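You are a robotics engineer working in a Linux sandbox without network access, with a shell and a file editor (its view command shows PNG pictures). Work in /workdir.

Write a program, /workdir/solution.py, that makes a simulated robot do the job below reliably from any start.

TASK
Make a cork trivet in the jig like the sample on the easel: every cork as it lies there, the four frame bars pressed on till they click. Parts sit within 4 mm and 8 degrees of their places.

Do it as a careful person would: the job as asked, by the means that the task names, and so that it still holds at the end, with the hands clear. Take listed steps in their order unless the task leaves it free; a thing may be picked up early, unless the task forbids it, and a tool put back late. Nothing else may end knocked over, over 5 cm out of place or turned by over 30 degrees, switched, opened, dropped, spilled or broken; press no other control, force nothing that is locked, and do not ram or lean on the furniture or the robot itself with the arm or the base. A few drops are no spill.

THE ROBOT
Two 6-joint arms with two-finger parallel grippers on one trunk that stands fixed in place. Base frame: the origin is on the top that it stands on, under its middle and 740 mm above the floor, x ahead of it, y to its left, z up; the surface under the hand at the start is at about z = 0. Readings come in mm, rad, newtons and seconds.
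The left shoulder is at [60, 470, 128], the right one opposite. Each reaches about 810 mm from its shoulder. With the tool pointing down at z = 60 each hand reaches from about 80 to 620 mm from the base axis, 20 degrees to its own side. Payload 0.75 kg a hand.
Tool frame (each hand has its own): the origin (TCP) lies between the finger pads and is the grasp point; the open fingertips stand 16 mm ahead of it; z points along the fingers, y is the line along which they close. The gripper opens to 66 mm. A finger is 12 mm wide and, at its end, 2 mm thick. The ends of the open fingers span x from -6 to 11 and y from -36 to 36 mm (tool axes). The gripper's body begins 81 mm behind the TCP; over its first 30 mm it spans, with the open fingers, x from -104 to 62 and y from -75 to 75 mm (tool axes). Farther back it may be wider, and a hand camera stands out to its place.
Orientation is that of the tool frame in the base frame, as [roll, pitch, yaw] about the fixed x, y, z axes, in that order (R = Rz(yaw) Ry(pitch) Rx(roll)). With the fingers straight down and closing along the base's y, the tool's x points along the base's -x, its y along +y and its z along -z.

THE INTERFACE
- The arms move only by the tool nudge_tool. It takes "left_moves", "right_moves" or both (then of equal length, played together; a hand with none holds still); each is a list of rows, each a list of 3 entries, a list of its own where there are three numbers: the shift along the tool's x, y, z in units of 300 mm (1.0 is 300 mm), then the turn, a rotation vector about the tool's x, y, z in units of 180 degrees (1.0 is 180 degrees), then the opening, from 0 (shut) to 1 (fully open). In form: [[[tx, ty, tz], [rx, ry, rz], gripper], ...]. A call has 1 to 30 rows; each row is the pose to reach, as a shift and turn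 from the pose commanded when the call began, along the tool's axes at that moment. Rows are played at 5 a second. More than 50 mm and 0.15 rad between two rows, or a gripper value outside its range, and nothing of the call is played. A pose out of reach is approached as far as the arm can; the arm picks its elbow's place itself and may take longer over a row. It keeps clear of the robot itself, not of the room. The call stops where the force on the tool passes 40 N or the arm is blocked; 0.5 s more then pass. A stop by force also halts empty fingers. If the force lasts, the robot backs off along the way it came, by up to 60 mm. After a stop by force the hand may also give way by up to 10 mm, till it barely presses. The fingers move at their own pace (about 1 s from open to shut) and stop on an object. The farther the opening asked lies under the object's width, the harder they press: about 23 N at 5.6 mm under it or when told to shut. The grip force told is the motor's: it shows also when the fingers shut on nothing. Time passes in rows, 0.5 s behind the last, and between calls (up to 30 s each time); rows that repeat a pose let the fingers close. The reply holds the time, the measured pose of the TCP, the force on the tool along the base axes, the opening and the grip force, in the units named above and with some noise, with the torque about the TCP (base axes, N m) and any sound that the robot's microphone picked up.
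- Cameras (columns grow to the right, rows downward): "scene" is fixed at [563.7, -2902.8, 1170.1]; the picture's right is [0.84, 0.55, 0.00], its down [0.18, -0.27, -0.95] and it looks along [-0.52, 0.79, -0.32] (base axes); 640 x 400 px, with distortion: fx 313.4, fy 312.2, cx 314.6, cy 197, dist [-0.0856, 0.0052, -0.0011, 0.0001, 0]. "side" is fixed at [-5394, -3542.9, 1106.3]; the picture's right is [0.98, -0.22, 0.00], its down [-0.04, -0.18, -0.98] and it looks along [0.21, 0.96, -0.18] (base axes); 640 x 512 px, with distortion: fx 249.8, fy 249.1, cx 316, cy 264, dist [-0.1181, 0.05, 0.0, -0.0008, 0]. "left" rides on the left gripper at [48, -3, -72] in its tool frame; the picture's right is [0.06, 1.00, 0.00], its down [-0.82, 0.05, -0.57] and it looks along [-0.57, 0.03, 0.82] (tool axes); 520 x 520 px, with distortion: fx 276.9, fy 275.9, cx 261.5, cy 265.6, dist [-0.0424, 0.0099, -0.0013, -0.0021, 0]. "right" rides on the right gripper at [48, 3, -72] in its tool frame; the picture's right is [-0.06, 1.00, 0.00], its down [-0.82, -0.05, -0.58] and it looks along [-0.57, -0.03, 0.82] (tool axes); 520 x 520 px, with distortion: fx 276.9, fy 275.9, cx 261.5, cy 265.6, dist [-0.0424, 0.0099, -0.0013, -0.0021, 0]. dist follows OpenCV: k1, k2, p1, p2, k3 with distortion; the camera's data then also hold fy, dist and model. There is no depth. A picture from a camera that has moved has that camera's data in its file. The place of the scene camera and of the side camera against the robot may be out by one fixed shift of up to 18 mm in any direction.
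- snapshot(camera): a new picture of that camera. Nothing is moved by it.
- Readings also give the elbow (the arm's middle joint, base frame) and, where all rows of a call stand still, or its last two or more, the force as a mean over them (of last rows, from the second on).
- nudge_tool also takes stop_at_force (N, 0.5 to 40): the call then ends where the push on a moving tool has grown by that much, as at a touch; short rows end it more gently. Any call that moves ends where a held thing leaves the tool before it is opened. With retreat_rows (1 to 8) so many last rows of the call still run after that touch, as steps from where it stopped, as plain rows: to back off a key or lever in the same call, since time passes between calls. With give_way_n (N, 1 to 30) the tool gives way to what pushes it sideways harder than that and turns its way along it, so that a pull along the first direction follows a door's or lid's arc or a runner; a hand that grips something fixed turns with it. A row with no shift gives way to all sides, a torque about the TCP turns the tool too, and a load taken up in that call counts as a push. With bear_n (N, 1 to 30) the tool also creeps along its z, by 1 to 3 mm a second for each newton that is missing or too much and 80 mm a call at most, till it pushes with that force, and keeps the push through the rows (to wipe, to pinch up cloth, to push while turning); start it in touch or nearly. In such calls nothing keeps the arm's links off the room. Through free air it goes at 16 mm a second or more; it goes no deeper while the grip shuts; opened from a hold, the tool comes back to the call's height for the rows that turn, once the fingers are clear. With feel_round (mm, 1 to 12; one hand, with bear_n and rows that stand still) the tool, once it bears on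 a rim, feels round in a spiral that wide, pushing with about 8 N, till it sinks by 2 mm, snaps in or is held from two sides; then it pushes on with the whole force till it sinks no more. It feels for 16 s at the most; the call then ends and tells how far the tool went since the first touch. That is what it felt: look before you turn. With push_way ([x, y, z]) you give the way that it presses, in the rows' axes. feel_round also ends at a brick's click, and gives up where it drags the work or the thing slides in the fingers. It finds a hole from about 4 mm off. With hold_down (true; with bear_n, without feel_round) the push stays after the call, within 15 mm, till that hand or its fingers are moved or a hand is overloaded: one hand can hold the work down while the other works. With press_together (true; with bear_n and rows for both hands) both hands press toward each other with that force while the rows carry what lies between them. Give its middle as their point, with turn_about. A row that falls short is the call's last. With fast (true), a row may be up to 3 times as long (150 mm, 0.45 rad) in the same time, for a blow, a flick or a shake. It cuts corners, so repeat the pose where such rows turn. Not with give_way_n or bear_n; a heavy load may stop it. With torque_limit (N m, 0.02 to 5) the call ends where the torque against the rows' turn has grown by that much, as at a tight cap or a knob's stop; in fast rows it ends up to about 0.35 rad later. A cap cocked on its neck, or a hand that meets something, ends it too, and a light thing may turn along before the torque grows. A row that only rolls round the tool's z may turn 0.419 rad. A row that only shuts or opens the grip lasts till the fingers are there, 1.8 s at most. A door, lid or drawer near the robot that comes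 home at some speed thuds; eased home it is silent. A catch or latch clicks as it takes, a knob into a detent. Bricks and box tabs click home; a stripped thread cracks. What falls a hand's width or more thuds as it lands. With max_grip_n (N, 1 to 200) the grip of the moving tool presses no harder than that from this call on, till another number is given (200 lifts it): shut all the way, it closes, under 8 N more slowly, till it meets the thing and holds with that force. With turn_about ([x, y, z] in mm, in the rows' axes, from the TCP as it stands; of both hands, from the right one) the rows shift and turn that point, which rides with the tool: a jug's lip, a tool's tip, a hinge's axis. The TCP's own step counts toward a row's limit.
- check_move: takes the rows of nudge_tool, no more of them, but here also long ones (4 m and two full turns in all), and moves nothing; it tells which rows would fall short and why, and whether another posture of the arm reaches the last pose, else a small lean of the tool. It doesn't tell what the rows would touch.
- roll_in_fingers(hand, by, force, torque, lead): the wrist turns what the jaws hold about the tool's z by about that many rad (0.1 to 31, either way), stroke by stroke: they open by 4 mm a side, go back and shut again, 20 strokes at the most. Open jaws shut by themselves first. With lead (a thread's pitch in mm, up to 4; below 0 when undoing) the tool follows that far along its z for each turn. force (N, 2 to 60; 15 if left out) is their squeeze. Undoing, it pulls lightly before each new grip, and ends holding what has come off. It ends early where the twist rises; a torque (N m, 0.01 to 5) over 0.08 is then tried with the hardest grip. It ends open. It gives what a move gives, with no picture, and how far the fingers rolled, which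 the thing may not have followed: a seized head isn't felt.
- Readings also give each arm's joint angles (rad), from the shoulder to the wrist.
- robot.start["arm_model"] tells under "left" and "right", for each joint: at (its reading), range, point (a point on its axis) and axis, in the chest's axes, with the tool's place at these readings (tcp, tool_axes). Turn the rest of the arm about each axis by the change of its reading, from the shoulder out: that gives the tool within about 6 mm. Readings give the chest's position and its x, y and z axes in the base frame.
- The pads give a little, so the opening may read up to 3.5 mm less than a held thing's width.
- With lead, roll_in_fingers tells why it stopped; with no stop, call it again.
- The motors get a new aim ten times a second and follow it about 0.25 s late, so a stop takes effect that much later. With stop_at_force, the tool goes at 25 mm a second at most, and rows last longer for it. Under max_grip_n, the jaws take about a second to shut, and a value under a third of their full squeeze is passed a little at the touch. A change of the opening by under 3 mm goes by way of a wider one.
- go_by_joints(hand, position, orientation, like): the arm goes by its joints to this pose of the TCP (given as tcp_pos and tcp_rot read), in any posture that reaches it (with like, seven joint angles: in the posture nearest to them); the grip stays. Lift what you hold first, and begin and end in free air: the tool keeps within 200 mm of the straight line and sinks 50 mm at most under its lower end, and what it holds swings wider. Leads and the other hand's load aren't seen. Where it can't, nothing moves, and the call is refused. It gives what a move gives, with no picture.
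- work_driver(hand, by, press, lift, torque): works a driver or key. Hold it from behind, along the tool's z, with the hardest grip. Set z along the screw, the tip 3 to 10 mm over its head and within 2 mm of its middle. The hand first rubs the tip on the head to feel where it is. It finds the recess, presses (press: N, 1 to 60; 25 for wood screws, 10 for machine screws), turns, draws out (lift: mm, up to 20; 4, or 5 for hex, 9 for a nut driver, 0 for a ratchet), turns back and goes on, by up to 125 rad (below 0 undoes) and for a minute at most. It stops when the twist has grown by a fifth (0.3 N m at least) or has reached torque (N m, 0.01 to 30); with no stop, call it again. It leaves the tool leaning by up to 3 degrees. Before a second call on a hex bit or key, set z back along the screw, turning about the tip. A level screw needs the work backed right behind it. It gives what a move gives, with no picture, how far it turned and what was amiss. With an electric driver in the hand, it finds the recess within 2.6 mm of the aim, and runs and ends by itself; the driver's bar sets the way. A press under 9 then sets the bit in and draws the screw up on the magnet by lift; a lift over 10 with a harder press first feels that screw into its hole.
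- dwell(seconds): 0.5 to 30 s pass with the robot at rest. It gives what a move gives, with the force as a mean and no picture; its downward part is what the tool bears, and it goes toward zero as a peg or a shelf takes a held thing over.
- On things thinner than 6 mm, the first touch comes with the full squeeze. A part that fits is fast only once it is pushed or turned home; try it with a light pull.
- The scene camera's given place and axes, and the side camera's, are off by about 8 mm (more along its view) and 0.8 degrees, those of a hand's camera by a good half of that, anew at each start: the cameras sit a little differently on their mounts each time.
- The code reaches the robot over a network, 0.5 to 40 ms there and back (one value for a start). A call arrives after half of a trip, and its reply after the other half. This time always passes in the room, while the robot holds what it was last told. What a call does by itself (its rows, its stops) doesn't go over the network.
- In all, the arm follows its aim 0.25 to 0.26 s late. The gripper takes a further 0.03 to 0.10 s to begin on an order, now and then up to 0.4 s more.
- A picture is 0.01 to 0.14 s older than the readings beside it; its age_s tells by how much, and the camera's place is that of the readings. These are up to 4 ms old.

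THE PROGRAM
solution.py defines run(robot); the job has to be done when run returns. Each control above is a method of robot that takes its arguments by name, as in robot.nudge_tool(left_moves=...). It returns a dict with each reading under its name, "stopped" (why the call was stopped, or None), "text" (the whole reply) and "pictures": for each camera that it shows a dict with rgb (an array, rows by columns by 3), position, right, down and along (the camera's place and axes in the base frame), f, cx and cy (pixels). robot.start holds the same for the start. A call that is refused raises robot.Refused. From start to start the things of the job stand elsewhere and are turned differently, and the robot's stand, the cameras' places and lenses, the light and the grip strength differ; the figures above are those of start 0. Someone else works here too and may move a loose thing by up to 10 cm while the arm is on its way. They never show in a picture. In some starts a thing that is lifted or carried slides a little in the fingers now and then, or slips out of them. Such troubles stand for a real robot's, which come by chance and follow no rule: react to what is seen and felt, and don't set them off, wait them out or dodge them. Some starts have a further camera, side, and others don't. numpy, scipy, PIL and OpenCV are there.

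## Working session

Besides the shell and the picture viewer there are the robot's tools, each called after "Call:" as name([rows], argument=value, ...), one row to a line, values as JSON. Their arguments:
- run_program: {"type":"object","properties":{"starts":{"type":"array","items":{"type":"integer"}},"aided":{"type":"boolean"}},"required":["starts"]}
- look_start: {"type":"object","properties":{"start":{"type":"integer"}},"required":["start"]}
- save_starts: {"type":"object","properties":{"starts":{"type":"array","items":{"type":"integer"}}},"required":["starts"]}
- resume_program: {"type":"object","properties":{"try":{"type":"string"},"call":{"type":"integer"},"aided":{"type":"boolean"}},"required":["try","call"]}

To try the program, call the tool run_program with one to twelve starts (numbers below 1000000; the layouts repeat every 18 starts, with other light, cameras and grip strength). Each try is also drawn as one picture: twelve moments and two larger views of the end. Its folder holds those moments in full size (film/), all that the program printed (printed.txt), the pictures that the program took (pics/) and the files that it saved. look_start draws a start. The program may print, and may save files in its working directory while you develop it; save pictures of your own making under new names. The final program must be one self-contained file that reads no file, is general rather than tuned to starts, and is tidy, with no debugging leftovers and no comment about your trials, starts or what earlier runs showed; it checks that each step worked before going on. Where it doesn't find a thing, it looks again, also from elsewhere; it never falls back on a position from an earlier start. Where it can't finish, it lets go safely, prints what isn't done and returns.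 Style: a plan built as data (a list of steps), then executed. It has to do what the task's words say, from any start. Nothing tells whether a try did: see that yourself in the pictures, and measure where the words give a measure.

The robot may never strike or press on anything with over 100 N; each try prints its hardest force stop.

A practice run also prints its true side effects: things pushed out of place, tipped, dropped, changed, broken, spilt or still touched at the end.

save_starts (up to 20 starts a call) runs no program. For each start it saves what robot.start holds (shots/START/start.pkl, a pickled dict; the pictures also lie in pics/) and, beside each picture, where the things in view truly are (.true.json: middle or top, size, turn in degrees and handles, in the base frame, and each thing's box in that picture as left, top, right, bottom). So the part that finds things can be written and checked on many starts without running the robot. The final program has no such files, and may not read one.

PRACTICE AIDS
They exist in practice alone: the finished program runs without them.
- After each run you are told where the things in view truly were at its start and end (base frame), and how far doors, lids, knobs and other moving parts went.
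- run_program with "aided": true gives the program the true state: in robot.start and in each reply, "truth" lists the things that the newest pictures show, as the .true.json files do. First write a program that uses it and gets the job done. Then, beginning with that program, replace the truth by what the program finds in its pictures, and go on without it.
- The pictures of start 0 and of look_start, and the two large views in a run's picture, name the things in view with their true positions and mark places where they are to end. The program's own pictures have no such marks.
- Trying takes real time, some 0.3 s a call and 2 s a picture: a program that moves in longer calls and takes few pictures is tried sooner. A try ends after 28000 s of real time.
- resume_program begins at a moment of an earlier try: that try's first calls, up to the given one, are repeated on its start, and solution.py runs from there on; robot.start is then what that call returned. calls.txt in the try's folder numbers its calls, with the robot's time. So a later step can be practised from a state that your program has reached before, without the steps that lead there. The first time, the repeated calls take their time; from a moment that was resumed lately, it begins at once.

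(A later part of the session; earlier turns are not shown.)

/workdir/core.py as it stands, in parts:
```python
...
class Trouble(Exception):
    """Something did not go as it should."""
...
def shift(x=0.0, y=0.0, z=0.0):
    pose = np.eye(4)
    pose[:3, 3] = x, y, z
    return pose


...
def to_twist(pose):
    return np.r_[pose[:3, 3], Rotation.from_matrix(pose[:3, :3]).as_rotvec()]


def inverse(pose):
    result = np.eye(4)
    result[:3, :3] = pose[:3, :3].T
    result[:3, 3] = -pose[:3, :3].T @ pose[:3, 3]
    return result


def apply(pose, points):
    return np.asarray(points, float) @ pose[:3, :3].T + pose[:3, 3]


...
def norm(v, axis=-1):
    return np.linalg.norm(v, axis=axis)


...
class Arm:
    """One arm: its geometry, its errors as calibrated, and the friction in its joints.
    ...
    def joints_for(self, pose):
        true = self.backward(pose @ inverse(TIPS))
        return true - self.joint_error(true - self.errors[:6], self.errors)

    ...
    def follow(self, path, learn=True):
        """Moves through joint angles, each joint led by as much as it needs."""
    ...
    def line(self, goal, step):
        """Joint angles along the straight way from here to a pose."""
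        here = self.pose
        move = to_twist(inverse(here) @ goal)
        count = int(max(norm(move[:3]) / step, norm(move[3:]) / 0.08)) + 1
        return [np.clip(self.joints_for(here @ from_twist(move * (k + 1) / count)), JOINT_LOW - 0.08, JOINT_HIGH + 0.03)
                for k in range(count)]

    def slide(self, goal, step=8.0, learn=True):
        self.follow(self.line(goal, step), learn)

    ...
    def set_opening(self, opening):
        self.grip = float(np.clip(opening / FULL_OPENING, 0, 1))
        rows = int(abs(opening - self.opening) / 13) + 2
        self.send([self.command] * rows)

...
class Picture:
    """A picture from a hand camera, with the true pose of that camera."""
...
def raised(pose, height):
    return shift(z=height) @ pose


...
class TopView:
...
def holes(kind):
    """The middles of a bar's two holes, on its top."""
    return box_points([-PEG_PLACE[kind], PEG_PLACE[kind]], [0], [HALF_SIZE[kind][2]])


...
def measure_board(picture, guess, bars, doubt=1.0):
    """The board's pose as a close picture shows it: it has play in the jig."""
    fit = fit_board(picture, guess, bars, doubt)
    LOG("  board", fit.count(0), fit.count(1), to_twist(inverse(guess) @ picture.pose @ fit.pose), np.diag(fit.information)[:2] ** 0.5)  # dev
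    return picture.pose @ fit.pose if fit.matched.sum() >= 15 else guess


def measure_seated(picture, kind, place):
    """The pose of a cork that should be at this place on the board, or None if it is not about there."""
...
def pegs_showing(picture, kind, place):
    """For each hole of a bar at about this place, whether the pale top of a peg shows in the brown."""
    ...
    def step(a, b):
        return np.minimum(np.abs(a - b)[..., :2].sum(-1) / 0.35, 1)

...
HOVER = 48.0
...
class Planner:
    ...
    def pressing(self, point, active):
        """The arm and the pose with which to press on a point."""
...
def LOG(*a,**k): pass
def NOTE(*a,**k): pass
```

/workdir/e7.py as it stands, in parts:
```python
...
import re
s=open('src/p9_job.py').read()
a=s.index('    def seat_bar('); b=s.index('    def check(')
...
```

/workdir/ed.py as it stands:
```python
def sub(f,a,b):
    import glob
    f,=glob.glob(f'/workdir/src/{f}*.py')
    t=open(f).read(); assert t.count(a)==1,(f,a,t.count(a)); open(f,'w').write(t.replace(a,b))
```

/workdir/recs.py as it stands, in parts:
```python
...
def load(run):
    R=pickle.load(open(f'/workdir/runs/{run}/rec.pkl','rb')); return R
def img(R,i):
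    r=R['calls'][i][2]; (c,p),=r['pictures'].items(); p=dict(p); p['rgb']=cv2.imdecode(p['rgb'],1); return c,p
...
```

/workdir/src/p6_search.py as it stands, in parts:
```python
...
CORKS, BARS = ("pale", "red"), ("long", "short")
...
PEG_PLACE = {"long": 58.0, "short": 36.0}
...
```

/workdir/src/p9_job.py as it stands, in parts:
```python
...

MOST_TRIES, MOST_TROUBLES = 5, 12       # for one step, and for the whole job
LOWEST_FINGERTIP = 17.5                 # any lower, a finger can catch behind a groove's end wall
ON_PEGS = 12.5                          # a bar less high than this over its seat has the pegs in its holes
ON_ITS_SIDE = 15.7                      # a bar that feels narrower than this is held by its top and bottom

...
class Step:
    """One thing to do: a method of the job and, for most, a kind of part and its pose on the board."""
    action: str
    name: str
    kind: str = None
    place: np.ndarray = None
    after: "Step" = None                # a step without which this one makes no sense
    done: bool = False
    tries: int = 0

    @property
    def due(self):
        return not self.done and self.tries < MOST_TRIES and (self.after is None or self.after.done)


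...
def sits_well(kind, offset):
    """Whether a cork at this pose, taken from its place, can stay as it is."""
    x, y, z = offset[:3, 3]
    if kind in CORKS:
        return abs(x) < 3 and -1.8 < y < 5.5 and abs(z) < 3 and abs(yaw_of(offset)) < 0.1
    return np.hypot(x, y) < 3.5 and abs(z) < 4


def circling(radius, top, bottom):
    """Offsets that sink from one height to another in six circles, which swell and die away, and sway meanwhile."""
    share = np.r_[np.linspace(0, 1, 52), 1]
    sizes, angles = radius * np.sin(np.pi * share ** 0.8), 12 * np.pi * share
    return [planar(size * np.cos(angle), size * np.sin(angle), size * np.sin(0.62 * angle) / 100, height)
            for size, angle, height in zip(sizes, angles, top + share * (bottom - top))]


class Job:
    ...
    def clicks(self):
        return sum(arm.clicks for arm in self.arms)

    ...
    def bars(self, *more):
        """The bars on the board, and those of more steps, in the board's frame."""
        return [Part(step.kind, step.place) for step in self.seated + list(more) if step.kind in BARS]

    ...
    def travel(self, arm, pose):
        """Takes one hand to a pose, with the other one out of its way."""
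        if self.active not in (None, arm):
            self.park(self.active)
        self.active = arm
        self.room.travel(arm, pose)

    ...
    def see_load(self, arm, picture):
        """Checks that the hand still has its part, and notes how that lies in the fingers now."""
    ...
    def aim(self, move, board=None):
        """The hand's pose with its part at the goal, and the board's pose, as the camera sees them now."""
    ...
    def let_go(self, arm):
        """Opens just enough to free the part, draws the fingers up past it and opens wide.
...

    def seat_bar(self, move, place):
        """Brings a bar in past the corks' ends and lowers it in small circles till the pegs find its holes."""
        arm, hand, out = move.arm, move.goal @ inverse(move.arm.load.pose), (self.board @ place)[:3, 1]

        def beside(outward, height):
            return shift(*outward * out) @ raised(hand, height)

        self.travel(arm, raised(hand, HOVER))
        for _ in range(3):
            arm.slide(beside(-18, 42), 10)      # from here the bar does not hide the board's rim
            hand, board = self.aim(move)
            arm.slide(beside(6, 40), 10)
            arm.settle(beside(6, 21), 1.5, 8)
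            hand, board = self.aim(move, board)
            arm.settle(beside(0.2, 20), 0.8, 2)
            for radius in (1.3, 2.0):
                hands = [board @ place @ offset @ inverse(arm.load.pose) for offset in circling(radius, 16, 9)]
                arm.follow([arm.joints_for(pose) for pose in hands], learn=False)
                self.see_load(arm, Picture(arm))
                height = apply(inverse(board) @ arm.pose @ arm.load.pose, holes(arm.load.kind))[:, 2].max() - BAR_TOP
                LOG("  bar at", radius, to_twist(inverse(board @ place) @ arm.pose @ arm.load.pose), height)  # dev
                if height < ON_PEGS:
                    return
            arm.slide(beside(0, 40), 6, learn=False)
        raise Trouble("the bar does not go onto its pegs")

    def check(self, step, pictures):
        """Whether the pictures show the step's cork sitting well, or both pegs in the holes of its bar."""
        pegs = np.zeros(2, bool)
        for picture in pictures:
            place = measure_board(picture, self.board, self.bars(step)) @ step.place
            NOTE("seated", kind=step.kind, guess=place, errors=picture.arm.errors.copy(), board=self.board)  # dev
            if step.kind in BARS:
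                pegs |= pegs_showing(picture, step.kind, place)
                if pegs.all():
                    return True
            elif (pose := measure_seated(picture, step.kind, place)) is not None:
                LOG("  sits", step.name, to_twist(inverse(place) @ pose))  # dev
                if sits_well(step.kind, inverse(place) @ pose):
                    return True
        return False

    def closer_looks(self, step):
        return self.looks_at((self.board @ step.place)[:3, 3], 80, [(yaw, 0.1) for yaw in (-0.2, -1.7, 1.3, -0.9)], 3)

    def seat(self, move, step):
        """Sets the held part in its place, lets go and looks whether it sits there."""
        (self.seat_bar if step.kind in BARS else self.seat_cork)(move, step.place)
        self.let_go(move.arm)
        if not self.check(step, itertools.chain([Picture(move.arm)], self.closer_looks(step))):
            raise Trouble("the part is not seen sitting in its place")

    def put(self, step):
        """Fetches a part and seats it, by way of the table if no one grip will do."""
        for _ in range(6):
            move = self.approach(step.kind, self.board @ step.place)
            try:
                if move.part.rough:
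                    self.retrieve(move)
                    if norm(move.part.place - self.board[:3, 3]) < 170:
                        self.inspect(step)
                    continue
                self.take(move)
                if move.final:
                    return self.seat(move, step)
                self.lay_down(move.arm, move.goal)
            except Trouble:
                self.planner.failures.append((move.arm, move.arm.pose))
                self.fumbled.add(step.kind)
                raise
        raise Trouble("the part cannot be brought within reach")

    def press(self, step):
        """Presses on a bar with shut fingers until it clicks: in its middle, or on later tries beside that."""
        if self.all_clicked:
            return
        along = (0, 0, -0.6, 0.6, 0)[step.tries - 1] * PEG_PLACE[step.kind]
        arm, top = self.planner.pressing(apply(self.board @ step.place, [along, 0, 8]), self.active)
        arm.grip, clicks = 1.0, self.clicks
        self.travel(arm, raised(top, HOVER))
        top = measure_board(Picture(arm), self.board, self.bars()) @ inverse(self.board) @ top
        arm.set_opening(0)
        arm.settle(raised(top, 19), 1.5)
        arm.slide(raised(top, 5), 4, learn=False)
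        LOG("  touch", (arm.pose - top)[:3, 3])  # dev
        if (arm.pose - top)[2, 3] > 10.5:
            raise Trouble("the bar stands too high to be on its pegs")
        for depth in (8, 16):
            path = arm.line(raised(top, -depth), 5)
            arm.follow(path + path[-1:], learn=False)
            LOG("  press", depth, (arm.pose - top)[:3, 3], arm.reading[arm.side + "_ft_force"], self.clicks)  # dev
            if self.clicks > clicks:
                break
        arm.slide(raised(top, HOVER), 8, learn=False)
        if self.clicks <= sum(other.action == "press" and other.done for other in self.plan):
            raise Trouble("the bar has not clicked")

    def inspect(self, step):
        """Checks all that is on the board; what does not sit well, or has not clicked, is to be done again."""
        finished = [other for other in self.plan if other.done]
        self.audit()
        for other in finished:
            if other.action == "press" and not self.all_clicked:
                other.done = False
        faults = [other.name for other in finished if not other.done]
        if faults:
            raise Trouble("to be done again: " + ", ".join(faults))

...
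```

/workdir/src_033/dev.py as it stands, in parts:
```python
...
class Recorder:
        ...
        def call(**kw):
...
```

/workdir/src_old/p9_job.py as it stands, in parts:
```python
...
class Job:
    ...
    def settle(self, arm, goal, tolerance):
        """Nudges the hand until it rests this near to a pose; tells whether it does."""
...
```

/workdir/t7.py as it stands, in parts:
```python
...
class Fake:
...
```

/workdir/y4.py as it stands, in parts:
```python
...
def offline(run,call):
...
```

```bash
cd /workdir; cp -r src src_038; python - <<'E'
from ed import sub
sub('p9','MOST_TRIES, MOST_TROUBLES = 5, 12 ','MOST_TRIES, MOST_TROUBLES = 5, 20 ')
sub('p9','''ON_PEGS = 12.5                          # a bar less high than this over its seat has the pegs in its holes
''','''ON_PEGS = 12.5                          # a bar that gets nearer than this to its seat has the pegs in its holes
''')
sub('p9','''    tries: int = 0

''','''    tries: int = 0
    jut: float = 0.0                    # how far its cork was last seen to stick out of the groove

''')
sub('p9','''    """Whether a cork at this pose, taken from its place, can stay as it is."""
''','''    """Whether a cork at this pose, taken from its place, can stay; the frame pushes in one that juts out."""
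''')
sub('p9','-1.8 < y < 5.5 and','-1.8 < y < 9.5 and')
s=open('src/p9_job.py').read()
a=s.index('    def seat_bar(self'); b=s.index('    def closer_looks(self')
s=s[:a]+'''    def seat_bar(self, move, place):
        """Brings a bar in past the corks' ends and lowers it in small circles till the pegs find its holes.

        After a miss it aims a little aside along the bar, first against the way that the bar drifted.
        """
        arm, hand, out = move.arm, move.goal @ inverse(move.arm.load.pose), (self.board @ place)[:3, 1]
        wide = max([6] + [step.jut + 1.5 for step in self.seated if step.place[:3, 1] @ place[:3, 1] > 0.9])

        def beside(outward, height):
            return shift(*outward * out) @ raised(hand, height)

        self.travel(arm, raised(hand, HOVER))
        drift = 0
        for aside in (0, -1.5, -3, 2.5):
            seat = place @ shift(x=aside * np.sign(drift))
            move.goal = self.board @ seat
            arm.slide(beside(-18, 42), 10)      # from here the bar does not hide the board's rim
            hand, board = self.aim(move)
            arm.slide(beside(wide, 40), 10)
            arm.settle(beside(wide, 21), 1.5, 8)
            hand, board = self.aim(move, board)
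            arm.settle(beside(0.2, 20), 0.8, 2)
            for radius in (1.3, 2.0):
                hands = [board @ seat @ offset @ inverse(arm.load.pose) for offset in circling(radius, 16, 9)]
                arm.follow([arm.joints_for(pose) for pose in hands], learn=False)
                self.see_load(arm, Picture(arm))
                miss = inverse(board @ seat) @ arm.pose @ arm.load.pose
                height = apply(miss, holes(arm.load.kind) * [1, 1, 0])[:, 2].max()
                LOG("  bar at", radius, to_twist(miss), height, aside)  # dev
                if height + 0.8 * norm(miss[:2, 3]) < ON_PEGS:
                    return
            drift = drift or miss[0, 3]
            arm.slide(beside(0, 40), 6, learn=False)
        raise Trouble("the bar does not go onto its pegs")

    def pegs_seen(self, step, pictures):
        """For each hole of the step's bar, whether any of the pictures shows its peg in it."""
        pegs = np.zeros(2, bool)
        for picture in pictures:
            pegs |= pegs_showing(picture, step.kind, measure_board(picture, self.board, self.bars(step)) @ step.place)
            if pegs.all():
                break
        return pegs

    def check(self, step, pictures):
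        """Whether the pictures show the step's cork sitting well, or both pegs in the holes of its bar."""
        if step.kind in BARS:
            return self.pegs_seen(step, pictures).all()
        for picture in pictures:
            place = measure_board(picture, self.board, self.bars()) @ step.place
            NOTE("seated", kind=step.kind, guess=place, errors=picture.arm.errors.copy(), board=self.board)  # dev
            pose = measure_seated(picture, step.kind, place)
            LOG("  sits", step.name, pose is not None and to_twist(inverse(place) @ pose))  # dev
            if pose is not None and sits_well(step.kind, offset := inverse(place) @ pose):
                step.jut = offset[1, 3]
                return True
        return False

'''+s[b:]
a=s.index('    def seat(self'); b=s.index('    def put(self')
s=s[:a]+'''    def seat(self, move, step):
        """Sets the held part in its place, lets go and looks whether it sits there; a cocked bar is levelled."""
        (self.seat_bar if step.kind in BARS else self.seat_cork)(move, step.place)
        self.let_go(move.arm)
        pictures = itertools.chain([Picture(move.arm)], self.closer_looks(step))
        if step.kind in BARS:
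            pegs = self.pegs_seen(step, pictures)
            if pegs.all():
                return
            if pegs.any():
                LOG("  cocked", pegs)  # dev
                self.bear_on(step, 0.8 if pegs[0] else -0.8, 13.5)
                pictures = self.closer_looks(step)
        if not self.check(step, pictures):
            raise Trouble("the part is not seen sitting in its place")

'''+s[b:]
a=s.index('    def press(self'); b=s.index('    def inspect(self')
s=s[:a]+'''    def bear_on(self, step, along, highest):
        """Presses with shut fingers on a bar, this share of the way to a peg, unless it stands too high there."""
        point = apply(self.board @ step.place, [along * PEG_PLACE[step.kind], 0, 8])
        arm, top = self.planner.pressing(point, self.active)
        arm.grip, clicks = 1.0, self.clicks
        self.travel(arm, raised(top, HOVER))
        top = measure_board(Picture(arm), self.board, self.bars(step)) @ inverse(self.board) @ top
        arm.set_opening(0)
        arm.settle(raised(top, 19), 1.5)
        arm.slide(raised(top, 5), 4, learn=False)
        LOG("  touch", (arm.pose - top)[:3, 3])  # dev
        if (arm.pose - top)[2, 3] > highest:
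            raise Trouble("the bar stands too high to be on its pegs")
        for depth in (8, 16):
            path = arm.line(raised(top, -depth), 5)
            arm.follow(path + path[-1:], learn=False)
            LOG("  press", depth, (arm.pose - top)[:3, 3], arm.reading[arm.side + "_ft_force"], self.clicks)  # dev
            if self.clicks > clicks:
                break
        arm.slide(raised(top, HOVER), 8, learn=False)

    def press(self, step):
        """Presses a bar home: in its middle, or on later tries beside that.

        One that stays silent a second time may have clicked before; the last inspection counts the clicks.
        """
        if self.all_clicked:
            return
        self.bear_on(step, (0, 0, -0.6, 0.6, 0)[step.tries - 1], 10.5)
        if step.tries == 1 and self.clicks <= sum(other.action == "press" and other.done for other in self.plan):
            raise Trouble("the bar has not clicked")

'''+s[b:]
open('src/p9_job.py','w').write(s)
E
grep -n "def bars" -A4 src/p9_job.py; sed -n 1,40p src/p6_search.py; grep -n "def check" -B1 -A3 src/p9_job.py; cat restore.py; cat mkstate.py
```

```text
97:    def bars(self, *more):
98-        """The bars on the board, and those of more steps, in the board's frame."""
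99-        return [Part(step.kind, step.place) for step in self.seated + list(more) if step.kind in BARS]
100-
101-    def things(self):
# ---------------------------------------------------------------------------- finding things

CORKS, BARS = ("pale", "red"), ("long", "short")
CORK_RADIUS, CORK_HALF, CORK_RING = 12.0, 22.0, 16.8
CAP_RADIUS, HOLE_RADIUS = 12.2, 3.6
PEG_PLACE = {"long": 58.0, "short": 36.0}
HALF_SIZE = {"pale": (12, 22, 12), "red": (12, 22, 12), "gold": (13, 13, 13.5),
             "long": (78, 9, 8), "short": (59.5, 9, 8)}
REST_HEIGHT = {"pale": 18.0, "red": 18.0, "gold": 13.5, "long": 8.0, "short": 8.0}
LIKELY = 0.55                           # the score above which a part is believed
# The corks' places on the board, quarter by quarter from the outer to the inner groove.
# A cork's axis is the y of its frame, and here it points out to the frame bar; so does a bar's y.
GROOVES = [quarter @ shift(across, 37, 20) for quarter in QUARTERS for across in (47.6, 22.8, -1.9)]
BAR_PLACES = [quarter @ shift(69, 0, 16) @ turn(z=-np.pi / 2) for quarter in QUARTERS]
GOLD_PLACE = planar(0, 0, np.pi / 4, 21.5)


@dataclass(eq=False)
class Part:
    """A cork or a frame bar. The fingers close along the y of its frame."""
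    kind: str
    pose: np.ndarray
    score: float = 1.0                  # how well the pictures bear it out
    astray: bool = False                # whether it has fallen and may lie aslant or on other things

    @property
    def place(self):
        return self.pose[:3, 3]

    @property
    def width(self):
        return 2 * HALF_SIZE[self.kind][1]

    @property
    def rough(self):
        """Whether it is a fallen bar, of which only the axis is known."""
        return self.astray and self.kind in BARS

    @property
    def opening(self):
516-
517:    def check(self, step, pictures):
518-        """Whether the pictures show the step's cork sitting well, or both pegs in the holes of its bar."""
519-        if step.kind in BARS:
520-            return self.pegs_seen(step, pictures).all()
def restore(robot):
    robot.start={**START0,**robot.start}
    job=Job(robot); S=STATE
    for k,a in enumerate(job.arms):
        a.errors=S['errors'][k]; a.band=S['band'][k]; a.command=S['commands'][k]; a.table_colours=S['colours'][k]; a.grip=S['grips'][k]; a.in_step=True
    job.arms[0].clicks=S['clicks']
    job.calibration.board=S['board']; job.room.easel=S['easel']; job.room.walls=S['walls']; job.table=S['table']
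    job.active=next((a for a in job.arms if a.side==S['active']),None)
    job.loose[:]=[Part(*p) for p in S['loose']]; job.mishaps=S['mishaps']
    job.plan=[Step(**s) for s in S['plan']]
    for s in job.plan:
        if s.action=='press': s.after=next(o for o in job.plan if o.action=='put' and o.place is not None and np.allclose(o.place,s.place))
    return job
# dev: writes a python literal of the program state noted in a run (for resume tests)
import sys,pickle,base64,zlib
from recs import *
def blob(run,call=None):
    R=load(run); st=[n for n in R['notes'] if n['tag']=='state' and (call is None or n['call']==call)][-1]
    start={k:v for k,v in R['start'].items() if k in('arm_model','chest position')}
    return st['call'],base64.b64encode(zlib.compress(pickle.dumps((start,st)))).decode()
if __name__=='__main__':
    c,b=blob(sys.argv[1],int(sys.argv[2]) if len(sys.argv)>2 else None)
    open('state_blob.py','w').write(f'import base64,zlib\nSTART0,STATE=_pickle.loads(zlib.decompress(base64.b64decode("{b}")))\n'); print('call',c)
```

```bash
cd /workdir; cat src/dev.py; cat build.py; python build.py; cat > g9.py <<'E'
import sys,numpy as np, core as C, offline
from core import *
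from recs import *
for run,idx in (('038_start489',(350,353,355,358)),('038_start548',(349,352,354,357)),('038_start1066',(1201,1203,1205,1208))):
    R=load(run); rb=offline.Fake(); rb.start=R['start']; arms={h:Arm(rb,h) for h in('left','right')}
    def pic(i):
        c,p=img(R,i); rb.pic=p
        j=max(k for k in range(i) if isinstance(R['calls'][k][2],dict) and c+'_opening' in R['calls'][k][2])
        arms[c].reading=R['calls'][j][2]; return Picture(arms[c])
    for i in idx:
        n=[n for n in R['notes'] if n['tag']=='seated' and n['call']==i][0]
        c=img(R,i)[0]; arms[c].errors=n['errors']; print(run,i,pegs_showing(pic(i),n['kind'],n['guess']))
E
python g9.py
```

```text
# ---- development only
import pickle as _pickle, traceback as _tb, time as _time
class Recorder:
    def __init__(s,robot): s._r=robot; s.start=robot.start; s.Refused=robot.Refused; s.calls=[]; s.notes=[]; s.log=[]; s.truth=robot.start.get('truth'); s.clock=0
    def __getattr__(s,name):
        def call(**kw):
            try: r=getattr(s._r,name)(**kw)
            except s.Refused as e: s.calls.append((name,kw,('refused',str(e)))); LOG('REFUSED',name,str(e)[:200]); raise
            keep={k:v for k,v in r.items() if k!='pictures'}
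            keep['pictures']={c:{a:(b if a!='rgb' else cv2.imencode('.png',b)[1]) for a,b in p.items()} for c,p in r.get('pictures',{}).items()}
            s.calls.append((name,kw,keep)); s.truth=r.get('truth',s.truth); s.clock=r.get('clock',s.clock)
            if r.get('stopped'): LOG('STOPPED',r['stopped'][:200])
            for l in (r.get('text') or '').splitlines():
                if any(w in l for w in ('sound','heard','leant','click','thud')): LOG('TEXT',l[:200])
            return r
        return call
    def save(s):
        _pickle.dump(dict(start={k:v for k,v in s.start.items() if k!='pictures'},calls=s.calls,notes=s.notes),open('rec.pkl','wb'))
        open('log.txt','w').write('\n'.join(s.log)+'\n')
def LOG(*a):
    REC.log.append(f'[{len(REC.calls)-1} {REC.clock:.0f}s] '+' '.join(f'{x:.2f}' if isinstance(x,(float,np.floating)) else str(x) for x in a))
def NOTE(tag,**k): REC.notes.append(dict(call=len(REC.calls)-1,tag=tag,**k))
def run(robot):
    global REC
    REC=Recorder(robot); np.set_printoptions(precision=2,suppress=True,linewidth=200); t=_time.time()
    try: dev_main(REC)
    except Exception: print(_tb.format_exc()[-1200:])
    finally: LOG('real',_time.time()-t,'cpu',_time.process_time()); REC.save()
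import sys,glob
parts=sorted(glob.glob('/workdir/src/p*.py'))
txt=''.join(open(p).read() for p in parts)
if len(sys.argv)>1 and sys.argv[1]=='final':
    txt=''.join(l for l in txt.splitlines(True) if not l.rstrip().endswith('# dev'))
else:
    open('/workdir/core.py','w').write(txt+'\ndef LOG(*a,**k): pass\ndef NOTE(*a,**k): pass\n')
    txt+='\nmain_run=globals().get("run")\n'+open('/workdir/src/dev.py').read()
    txt+='\n'+(open(sys.argv[1]).read() if len(sys.argv)>1 else 'def dev_main(robot): main_run(robot)\n')
open('/workdir/solution.py','w').write(txt.rstrip()+'\n')
038_start489 350 [False False]
038_start489 353 [False False]
038_start489 355 [False False]
038_start489 358 [False False]
038_start548 349 [False False]
038_start548 352 [False False]
038_start548 354 [False False]
038_start548 357 [False False]
038_start1066 1201 [False False]
038_start1066 1203 [False False]
038_start1066 1205 [False False]
038_start1066 1208 [False False]
```

```bash
cd /workdir; python - <<'E'
from ed import sub
s=open('src/p9_job.py').read()
a=s.index('    def seat(self'); b=s.index('    def put(self')
s=s[:a]+'''    def seat(self, move, step):
        """Sets the held part in its place, lets go and looks whether it sits there."""
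        (self.seat_bar if step.kind in BARS else self.seat_cork)(move, step.place)
        self.let_go(move.arm)
        sits = self.check(step, itertools.chain([Picture(move.arm)], self.closer_looks(step)))
        if not sits and step.kind in BARS:      # a push levels a bar that is cocked on its pegs
            self.bear_on(step, 0)
            sits = self.check(step, self.closer_looks(step))
        if not sits:
            raise Trouble("the part is not seen sitting in its place")

'''+s[b:]
a=s.index('    def pegs_seen(self'); b=s.index('    def closer_looks(self')
s=s[:a]+'''    def check(self, step, pictures):
        """Whether the pictures show the step's cork sitting well, or both pegs in the holes of its bar."""
        pegs = np.zeros(2, bool)
        for picture in pictures:
            place = measure_board(picture, self.board, self.bars(step)) @ step.place
            NOTE("seated", kind=step.kind, guess=place, errors=picture.arm.errors.copy(), board=self.board)  # dev
            if step.kind in BARS:
                pegs |= pegs_showing(picture, step.kind, place)
                if pegs.all():
                    return True
            elif (pose := measure_seated(picture, step.kind, place)) is not None:
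                offset = inverse(place) @ pose
                LOG("  sits", step.name, to_twist(offset))  # dev
                if sits_well(step.kind, offset):
                    step.jut = offset[1, 3]
                    return True
        return False

'''+s[b:]
open('src/p9_job.py','w').write(s)
sub('p9','def bear_on(self, step, along, highest):','def bear_on(self, step, along):')
sub('p9','[2, 3] > highest:','[2, 3] > 10.5:')
sub('p9','[step.tries - 1], 10.5)','[step.tries - 1])')
d=open('src/dev.py').read()
d=d.replace("        def call(**kw):\n","        def call(**kw):\n            if len(s.calls)>1100: raise SystemExit\n").replace("    except Exception: print(_tb.format_exc()[-1200:])","    except (Exception,SystemExit): print(_tb.format_exc()[-600:])")
open('src/dev.py','w').write(d)
E
python build.py final; python -m pyflakes solution.py 2>/dev/null | head; python -c "import ast;ast.parse(open('solution.py').read())"; cp solution.py final_039.py; python build.py
```

```text
(no output)
```

Call:
run_program(starts=[1066,601,614,627,640,653], aided=true)

```text
start 1066: the program ran to its end; ended at 922 s after 610 calls; force stops 0; side effects: none; picture: runs/039_start1066/film.png
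truly, at the start (base frame, mm): pale cork middle [336.0, 251.0, 18.0], turned -5.0 degrees; red cork middle [393.0, -254.0, 18.0], turned -20.0 degrees; pale cork middle [342.0, 315.0, 18.0], turned -5.0 degrees; pale cork middle [348.0, 378.0, 18.0], turned -5.0 degrees; red cork middle [414.0, -194.0, 18.0], turned -20.0 degrees; pale cork middle [353.0, 442.0, 18.0], turned -5.0 degrees; pale cork middle [280.0, 256.0, 18.0], turned -5.0 degrees; red cork middle [340.0, -235.0, 18.0], turned -20.0 degrees; pale cork middle [286.0, 320.0, 18.0], turned -5.0 degrees; pale cork middle [292.0, 383.0, 18.0], turned -5.0 degrees; red cork middle [361.0, -175.0, 18.0], turned -20.0 degrees; pale cork middle [298.0, 447.0, 18.0], turned -5.0 degrees; gold capped cork middle [181.0, 17.0, 14.0], turned 7.0 degrees; long frame bar middle [157.0, 330.0, 8.0], turned -115.0 degrees; long frame bar middle [526.0, 364.0, 8.0], turned -96.0 degrees; short frame bar middle [439.0, -412.0, 8.0], turned -158.0 degrees
truly, at the end (base frame, mm): pale cork middle [367.0, 86.0, 20.0], turned 180.0 degrees; red cork middle [358.0, 27.0, 20.0], turned -90.0 degrees; pale cork middle [358.0, 3.0, 20.0], turned 90.0 degrees; pale cork middle [319.0, 85.0, 20.0], turned 0.0 degrees; red cork middle [284.0, 72.0, 20.0], turned -90.0 degrees; pale cork middle [322.0, 13.0, 20.0], turned 0.0 degrees; pale cork middle [284.0, 96.0, 20.0], turned -90.0 degrees; red cork middle [298.0, 12.0, 20.0], turned 0.0 degrees; pale cork middle [274.0, 13.0, 20.0], turned 0.0 degrees; pale cork middle [283.0, 48.0, 20.0], turned -90.0 degrees; red cork middle [343.0, 86.0, 20.0], turned 0.0 degrees; pale cork middle [358.0, 52.0, 20.0], turned -90.0 degrees; gold capped cork middle [321.0, 49.0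, 22.0], turned -126.0 degrees; long frame bar middle [251.0, 49.0, 16.0], turned -90.0 degrees; long frame bar middle [389.0, 49.0, 16.0], turned -90.0 degrees; short frame bar middle [320.0, -20.0, 16.0], turned 90.0 degrees
Trouble with standing the gold-capped cork: the cork does not go down into its place.
Trouble with standing the gold-capped cork: the cork does not go down into its place.
The trivet is finished.

start 601: the program ran to its end; ended at 1479 s after 765 calls; force stops 0; side effects: none; picture: runs/039_start601/film.png
truly, at the start (base frame, mm): pale cork middle [307.0, 308.0, 18.0], turned 8.0 degrees; red cork middle [346.0, -203.0, 18.0], turned -21.0 degrees; pale cork middle [298.0, 371.0, 18.0], turned 8.0 degrees; pale cork middle [289.0, 434.0, 18.0], turned 8.0 degrees; red cork middle [368.0, -144.0, 18.0], turned -21.0 degrees; pale cork middle [280.0, 498.0, 18.0], turned 8.0 degrees; red cork middle [293.0, -183.0, 18.0], turned -21.0 degrees; red cork middle [316.0, -124.0, 18.0], turned -21.0 degrees; long frame bar middle [423.0, 400.0, 8.0], turned -112.0 degrees; long frame bar middle [588.0, 373.0, 8.0], turned 155.0 degrees; short frame bar middle [515.0, -179.0, 8.0], turned 180.0 degrees; short frame bar middle [516.0, -81.0, 8.0], turned -104.0 degrees; trivet board middle [320.0, 100.0, 12.0], turned -90.0 degrees; cork rest middle [266.0, 399.0, 5.0], turned -82.0 degrees; cork rest middle [332.0, -164.0, 5.0], turned -111.0 degrees; sample trivet middle [537.0, 122.0, 98.0], turned -77.0 degrees
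truly, at the end (base frame, mm): pale cork middle [367.0, 136.0, 20.0], turned 0.0 degrees; red cork middle [358.0, 77.0, 20.0], turned 90.0 degrees; pale cork middle [358.0, 52.0, 20.0], turned 90.0 degrees; pale cork middle [318.0, 136.0, 20.0], turned 0.0 degrees; red cork middle [285.0, 121.0, 20.0], turned 90.0 degrees; pale cork middle [322.0, 63.0, 20.0], turned -180.0 degrees; pale cork middle [285.0, 146.0, 20.0], turned 90.0 degrees; red cork middle [299.0, 63.0, 20.0], turned 0.0 degrees; pale cork middle [274.0, 63.0, 20.0], turned 0.0 degrees; pale cork middle [285.0, 97.0, 20.0], turned -90.0 degrees; red cork middle [343.0, 136.0, 20.0], turned -180.0 degrees; pale cork middle [358.0, 101.0, 20.0], turned -90.0 degrees; gold capped cork middle [320.0, 98.0, 22.0], turned 51.0 degrees; long frame bar middle [390.0, 99.0, 16.0], turned 90.0 degrees; long frame bar middle [252.0, 99.0, 16.0], turned -90.0 degrees; short frame bar middle [321.0, 168.0, 16.0], turned -90.0 degrees
Trouble with setting the right bar on its pegs: no such part could be got at.
The trivet is finished.

start 614: the program ran to its end; ended at 706 s after 471 calls; force stops 0; side effects: none; picture: runs/039_start614/film.png
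truly, at the start (base frame, mm): pale cork middle [263.0, 235.0, 18.0], turned 0.0 degrees; red cork middle [277.0, -154.0, 18.0], turned 19.0 degrees; pale cork middle [263.0, 299.0, 18.0], turned 0.0 degrees; pale cork middle [263.0, 363.0, 18.0], turned 0.0 degrees; red cork middle [256.0, -94.0, 18.0], turned 19.0 degrees; pale cork middle [262.0, 427.0, 18.0], turned 0.0 degrees; pale cork middle [207.0, 235.0, 18.0], turned 0.0 degrees; red cork middle [224.0, -173.0, 18.0], turned 19.0 degrees; pale cork middle [207.0, 299.0, 18.0], turned 0.0 degrees; pale cork middle [207.0, 363.0, 18.0], turned 0.0 degrees; red cork middle [203.0, -112.0, 18.0], turned 19.0 degrees; pale cork middle [206.0, 427.0, 18.0], turned 0.0 degrees; long frame bar middle [472.0, 269.0, 8.0], turned 65.0 degrees; long frame bar middle [430.0, 445.0, 8.0], turned -109.0 degrees; short frame bar middle [352.0, -150.0, 8.0], turned 12.0 degrees; short frame bar middle [512.0, -151.0, 8.0], turned -152.0 degrees
truly, at the end (base frame, mm): pale cork middle [317.0, 86.0, 20.0], turned 0.0 degrees; red cork middle [247.0, 12.0, 20.0], turned 0.0 degrees; pale cork middle [306.0, 2.0, 20.0], turned 90.0 degrees; pale cork middle [268.0, 85.0, 20.0], turned 0.0 degrees; red cork middle [292.0, 86.0, 20.0], turned 0.0 degrees; pale cork middle [271.0, 12.0, 20.0], turned 0.0 degrees; pale cork middle [233.0, 96.0, 20.0], turned 90.0 degrees; red cork middle [306.0, 27.0, 20.0], turned -90.0 degrees; pale cork middle [223.0, 13.0, 20.0], turned 0.0 degrees; pale cork middle [233.0, 47.0, 20.0], turned -90.0 degrees; red cork middle [233.0, 72.0, 20.0], turned 90.0 degrees; pale cork middle [306.0, 51.0, 20.0], turned -90.0 degrees; gold capped cork middle [270.0, 49.0, 22.0], turned 32.0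 degrees; long frame bar middle [339.0, 49.0, 16.0], turned 90.0 degrees; long frame bar middle [201.0, 49.0, 16.0], turned -90.0 degrees; short frame bar middle [270.0, 118.0, 16.0], turned 89.0 degrees
The trivet is finished.

start 627: the program ran to its end; ended at 730 s after 491 calls; force stops 0; side effects: none; picture: runs/039_start627/film.png
truly, at the start (base frame, mm): pale cork middle [335.0, 251.0, 18.0], turned -14.0 degrees; pale cork middle [350.0, 313.0, 18.0], turned -14.0 degrees; pale cork middle [365.0, 376.0, 18.0], turned -14.0 degrees; red cork middle [236.0, -147.0, 18.0], turned -9.0 degrees; pale cork middle [381.0, 438.0, 18.0], turned -14.0 degrees; pale cork middle [280.0, 265.0, 18.0], turned -14.0 degrees; pale cork middle [296.0, 327.0, 18.0], turned -14.0 degrees; pale cork middle [311.0, 389.0, 18.0], turned -14.0 degrees; pale cork middle [326.0, 451.0, 18.0], turned -14.0 degrees; long frame bar middle [622.0, 223.0, 8.0], turned 76.0 degrees; long frame bar middle [503.0, 288.0, 8.0], turned -56.0 degrees; short frame bar middle [229.0, -376.0, 8.0], turned 0.0 degrees; short frame bar middle [474.0, -284.0, 8.0], turned -135.0 degrees; trivet board middle [320.0, 50.0, 12.0], turned -90.0 degrees; sample trivet middle [552.0, -53.0, 98.0], turned -108.0 degrees; cork rest middle [204.0, -174.0, 5.0], turned -99.0 degrees
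truly, at the end (base frame, mm): pale cork middle [367.0, 86.0, 20.0], turned 0.0 degrees; red cork middle [298.0, 13.0, 20.0], turned 0.0 degrees; pale cork middle [274.0, 13.0, 20.0], turned 0.0 degrees; pale cork middle [318.0, 86.0, 20.0], turned 0.0 degrees; red cork middle [344.0, 86.0, 20.0], turned -180.0 degrees; pale cork middle [323.0, 13.0, 20.0], turned 180.0 degrees; pale cork middle [284.0, 96.0, 20.0], turned 90.0 degrees; red cork middle [358.0, 26.0, 20.0], turned 90.0 degrees; pale cork middle [358.0, 3.0, 20.0], turned -90.0 degrees; pale cork middle [284.0, 48.0, 20.0], turned -90.0 degrees; red cork middle [284.0, 71.0, 20.0], turned 90.0 degrees; pale cork middle [358.0, 52.0, 20.0], turned -90.0 degrees; gold capped cork middle [320.0, 49.0, 22.0], turned 106.0 degrees; long frame bar middle [252.0, 49.0, 16.0], turned -90.0 degrees; long frame bar middle [390.0, 49.0, 16.0], turned -90.0 degrees; short frame bar middle [321.0, -20.0, 16.0], turned -90.0 degrees
The trivet is finished.

start 640: the program ran to its end; ended at 696 s after 471 calls; force stops 0; side effects: none; picture: runs/039_start640/film.png
truly, at the start (base frame, mm): pale cork middle [316.0, 149.0, 18.0], turned 4.0 degrees; red cork middle [372.0, -322.0, 18.0], turned 1.0 degrees; pale cork middle [311.0, 213.0, 18.0], turned 4.0 degrees; pale cork middle [306.0, 277.0, 18.0], turned 4.0 degrees; red cork middle [371.0, -258.0, 18.0], turned 1.0 degrees; pale cork middle [301.0, 341.0, 18.0], turned 4.0 degrees; pale cork middle [260.0, 145.0, 18.0], turned 4.0 degrees; red cork middle [316.0, -322.0, 18.0], turned 1.0 degrees; pale cork middle [255.0, 209.0, 18.0], turned 4.0 degrees; pale cork middle [250.0, 273.0, 18.0], turned 4.0 degrees; red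 cork middle [315.0, -258.0, 18.0], turned 1.0 degrees; pale cork middle [245.0, 336.0, 18.0], turned 4.0 degrees; long frame bar middle [578.0, 143.0, 8.0], turned -2.0 degrees; long frame bar middle [462.0, 293.0, 8.0], turned -157.0 degrees; short frame bar middle [131.0, -277.0, 8.0], turned -133.0 degrees; short frame bar middle [479.0, -267.0, 8.0], turned 163.0 degrees
truly, at the end (base frame, mm): pale cork middle [367.0, -12.0, 20.0], turned 0.0 degrees; red cork middle [357.0, -71.0, 20.0], turned -90.0 degrees; pale cork middle [357.0, -96.0, 20.0], turned -90.0 degrees; pale cork middle [320.0, -12.0, 20.0], turned -180.0 degrees; red cork middle [283.0, -27.0, 20.0], turned 90.0 degrees; pale cork middle [322.0, -85.0, 20.0], turned 0.0 degrees; pale cork middle [283.0, -2.0, 20.0], turned 90.0 degrees; red cork middle [298.0, -86.0, 20.0], turned 0.0 degrees; pale cork middle [274.0, -86.0, 20.0], turned 0.0 degrees; pale cork middle [283.0, -51.0, 20.0], turned -90.0 degrees; red cork middle [344.0, -12.0, 20.0], turned -180.0 degrees; pale cork middle [358.0, -48.0, 20.0], turned -90.0 degrees; gold capped cork middle [321.0, -48.0, 22.0], turned 175.0 degrees; long frame bar middle [390.0, -49.0, 16.0], turned -90.0 degrees; long frame bar middle [252.0, -49.0, 16.0], turned -90.0 degrees; short frame bar middle [321.0, -118.0, 16.0], turned 90.0 degrees
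The trivet is finished.

start 653: the program ran to its end; ended at 768 s after 503 calls; force stops 0; side effects: none; picture: runs/039_start653/film.png
truly, at the start (base frame, mm): pale cork middle [317.0, 254.0, 18.0], turned 11.0 degrees; red cork middle [213.0, -230.0, 18.0], turned -28.0 degrees; pale cork middle [305.0, 317.0, 18.0], turned 11.0 degrees; pale cork middle [293.0, 379.0, 18.0], turned 11.0 degrees; red cork middle [242.0, -173.0, 18.0], turned -28.0 degrees; pale cork middle [281.0, 442.0, 18.0], turned 11.0 degrees; pale cork middle [262.0, 243.0, 18.0], turned 11.0 degrees; red cork middle [163.0, -204.0, 18.0], turned -28.0 degrees; pale cork middle [250.0, 306.0, 18.0], turned 11.0 degrees; pale cork middle [238.0, 369.0, 18.0], turned 11.0 degrees; red cork middle [193.0, -147.0, 18.0], turned -28.0 degrees; pale cork middle [226.0, 432.0, 18.0], turned 11.0 degrees; gold capped cork middle [236.0, -391.0, 14.0], turned -152.0 degrees; long frame bar middle [557.0, 301.0, 8.0], turned -156.0 degrees; long frame bar middle [395.0, 338.0, 8.0], turned 105.0 degrees; short frame bar middle [488.0, -151.0, 8.0], turned -128.0 degrees
truly, at the end (base frame, mm): pale cork middle [368.0, 86.0, 20.0], turned 0.0 degrees; red cork middle [358.0, 27.0, 20.0], turned 90.0 degrees; pale cork middle [358.0, 2.0, 20.0], turned -90.0 degrees; pale cork middle [285.0, 47.0, 20.0], turned 90.0 degrees; red cork middle [344.0, 86.0, 20.0], turned -180.0 degrees; pale cork middle [358.0, 50.0, 20.0], turned 90.0 degrees; pale cork middle [284.0, 96.0, 20.0], turned -91.0 degrees; red cork middle [298.0, 13.0, 20.0], turned 180.0 degrees; pale cork middle [274.0, 13.0, 20.0], turned 180.0 degrees; pale cork middle [320.0, 86.0, 20.0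], turned 0.0 degrees; red cork middle [285.0, 71.0, 20.0], turned 90.0 degrees; pale cork middle [322.0, 13.0, 20.0], turned 0.0 degrees; gold capped cork middle [320.0, 49.0, 22.0], turned 42.0 degrees; long frame bar middle [252.0, 49.0, 16.0], turned -90.0 degrees; long frame bar middle [390.0, 49.0, 16.0], turned 90.0 degrees; short frame bar middle [321.0, 118.0, 16.0], turned -90.0 degrees
The trivet is finished.
```

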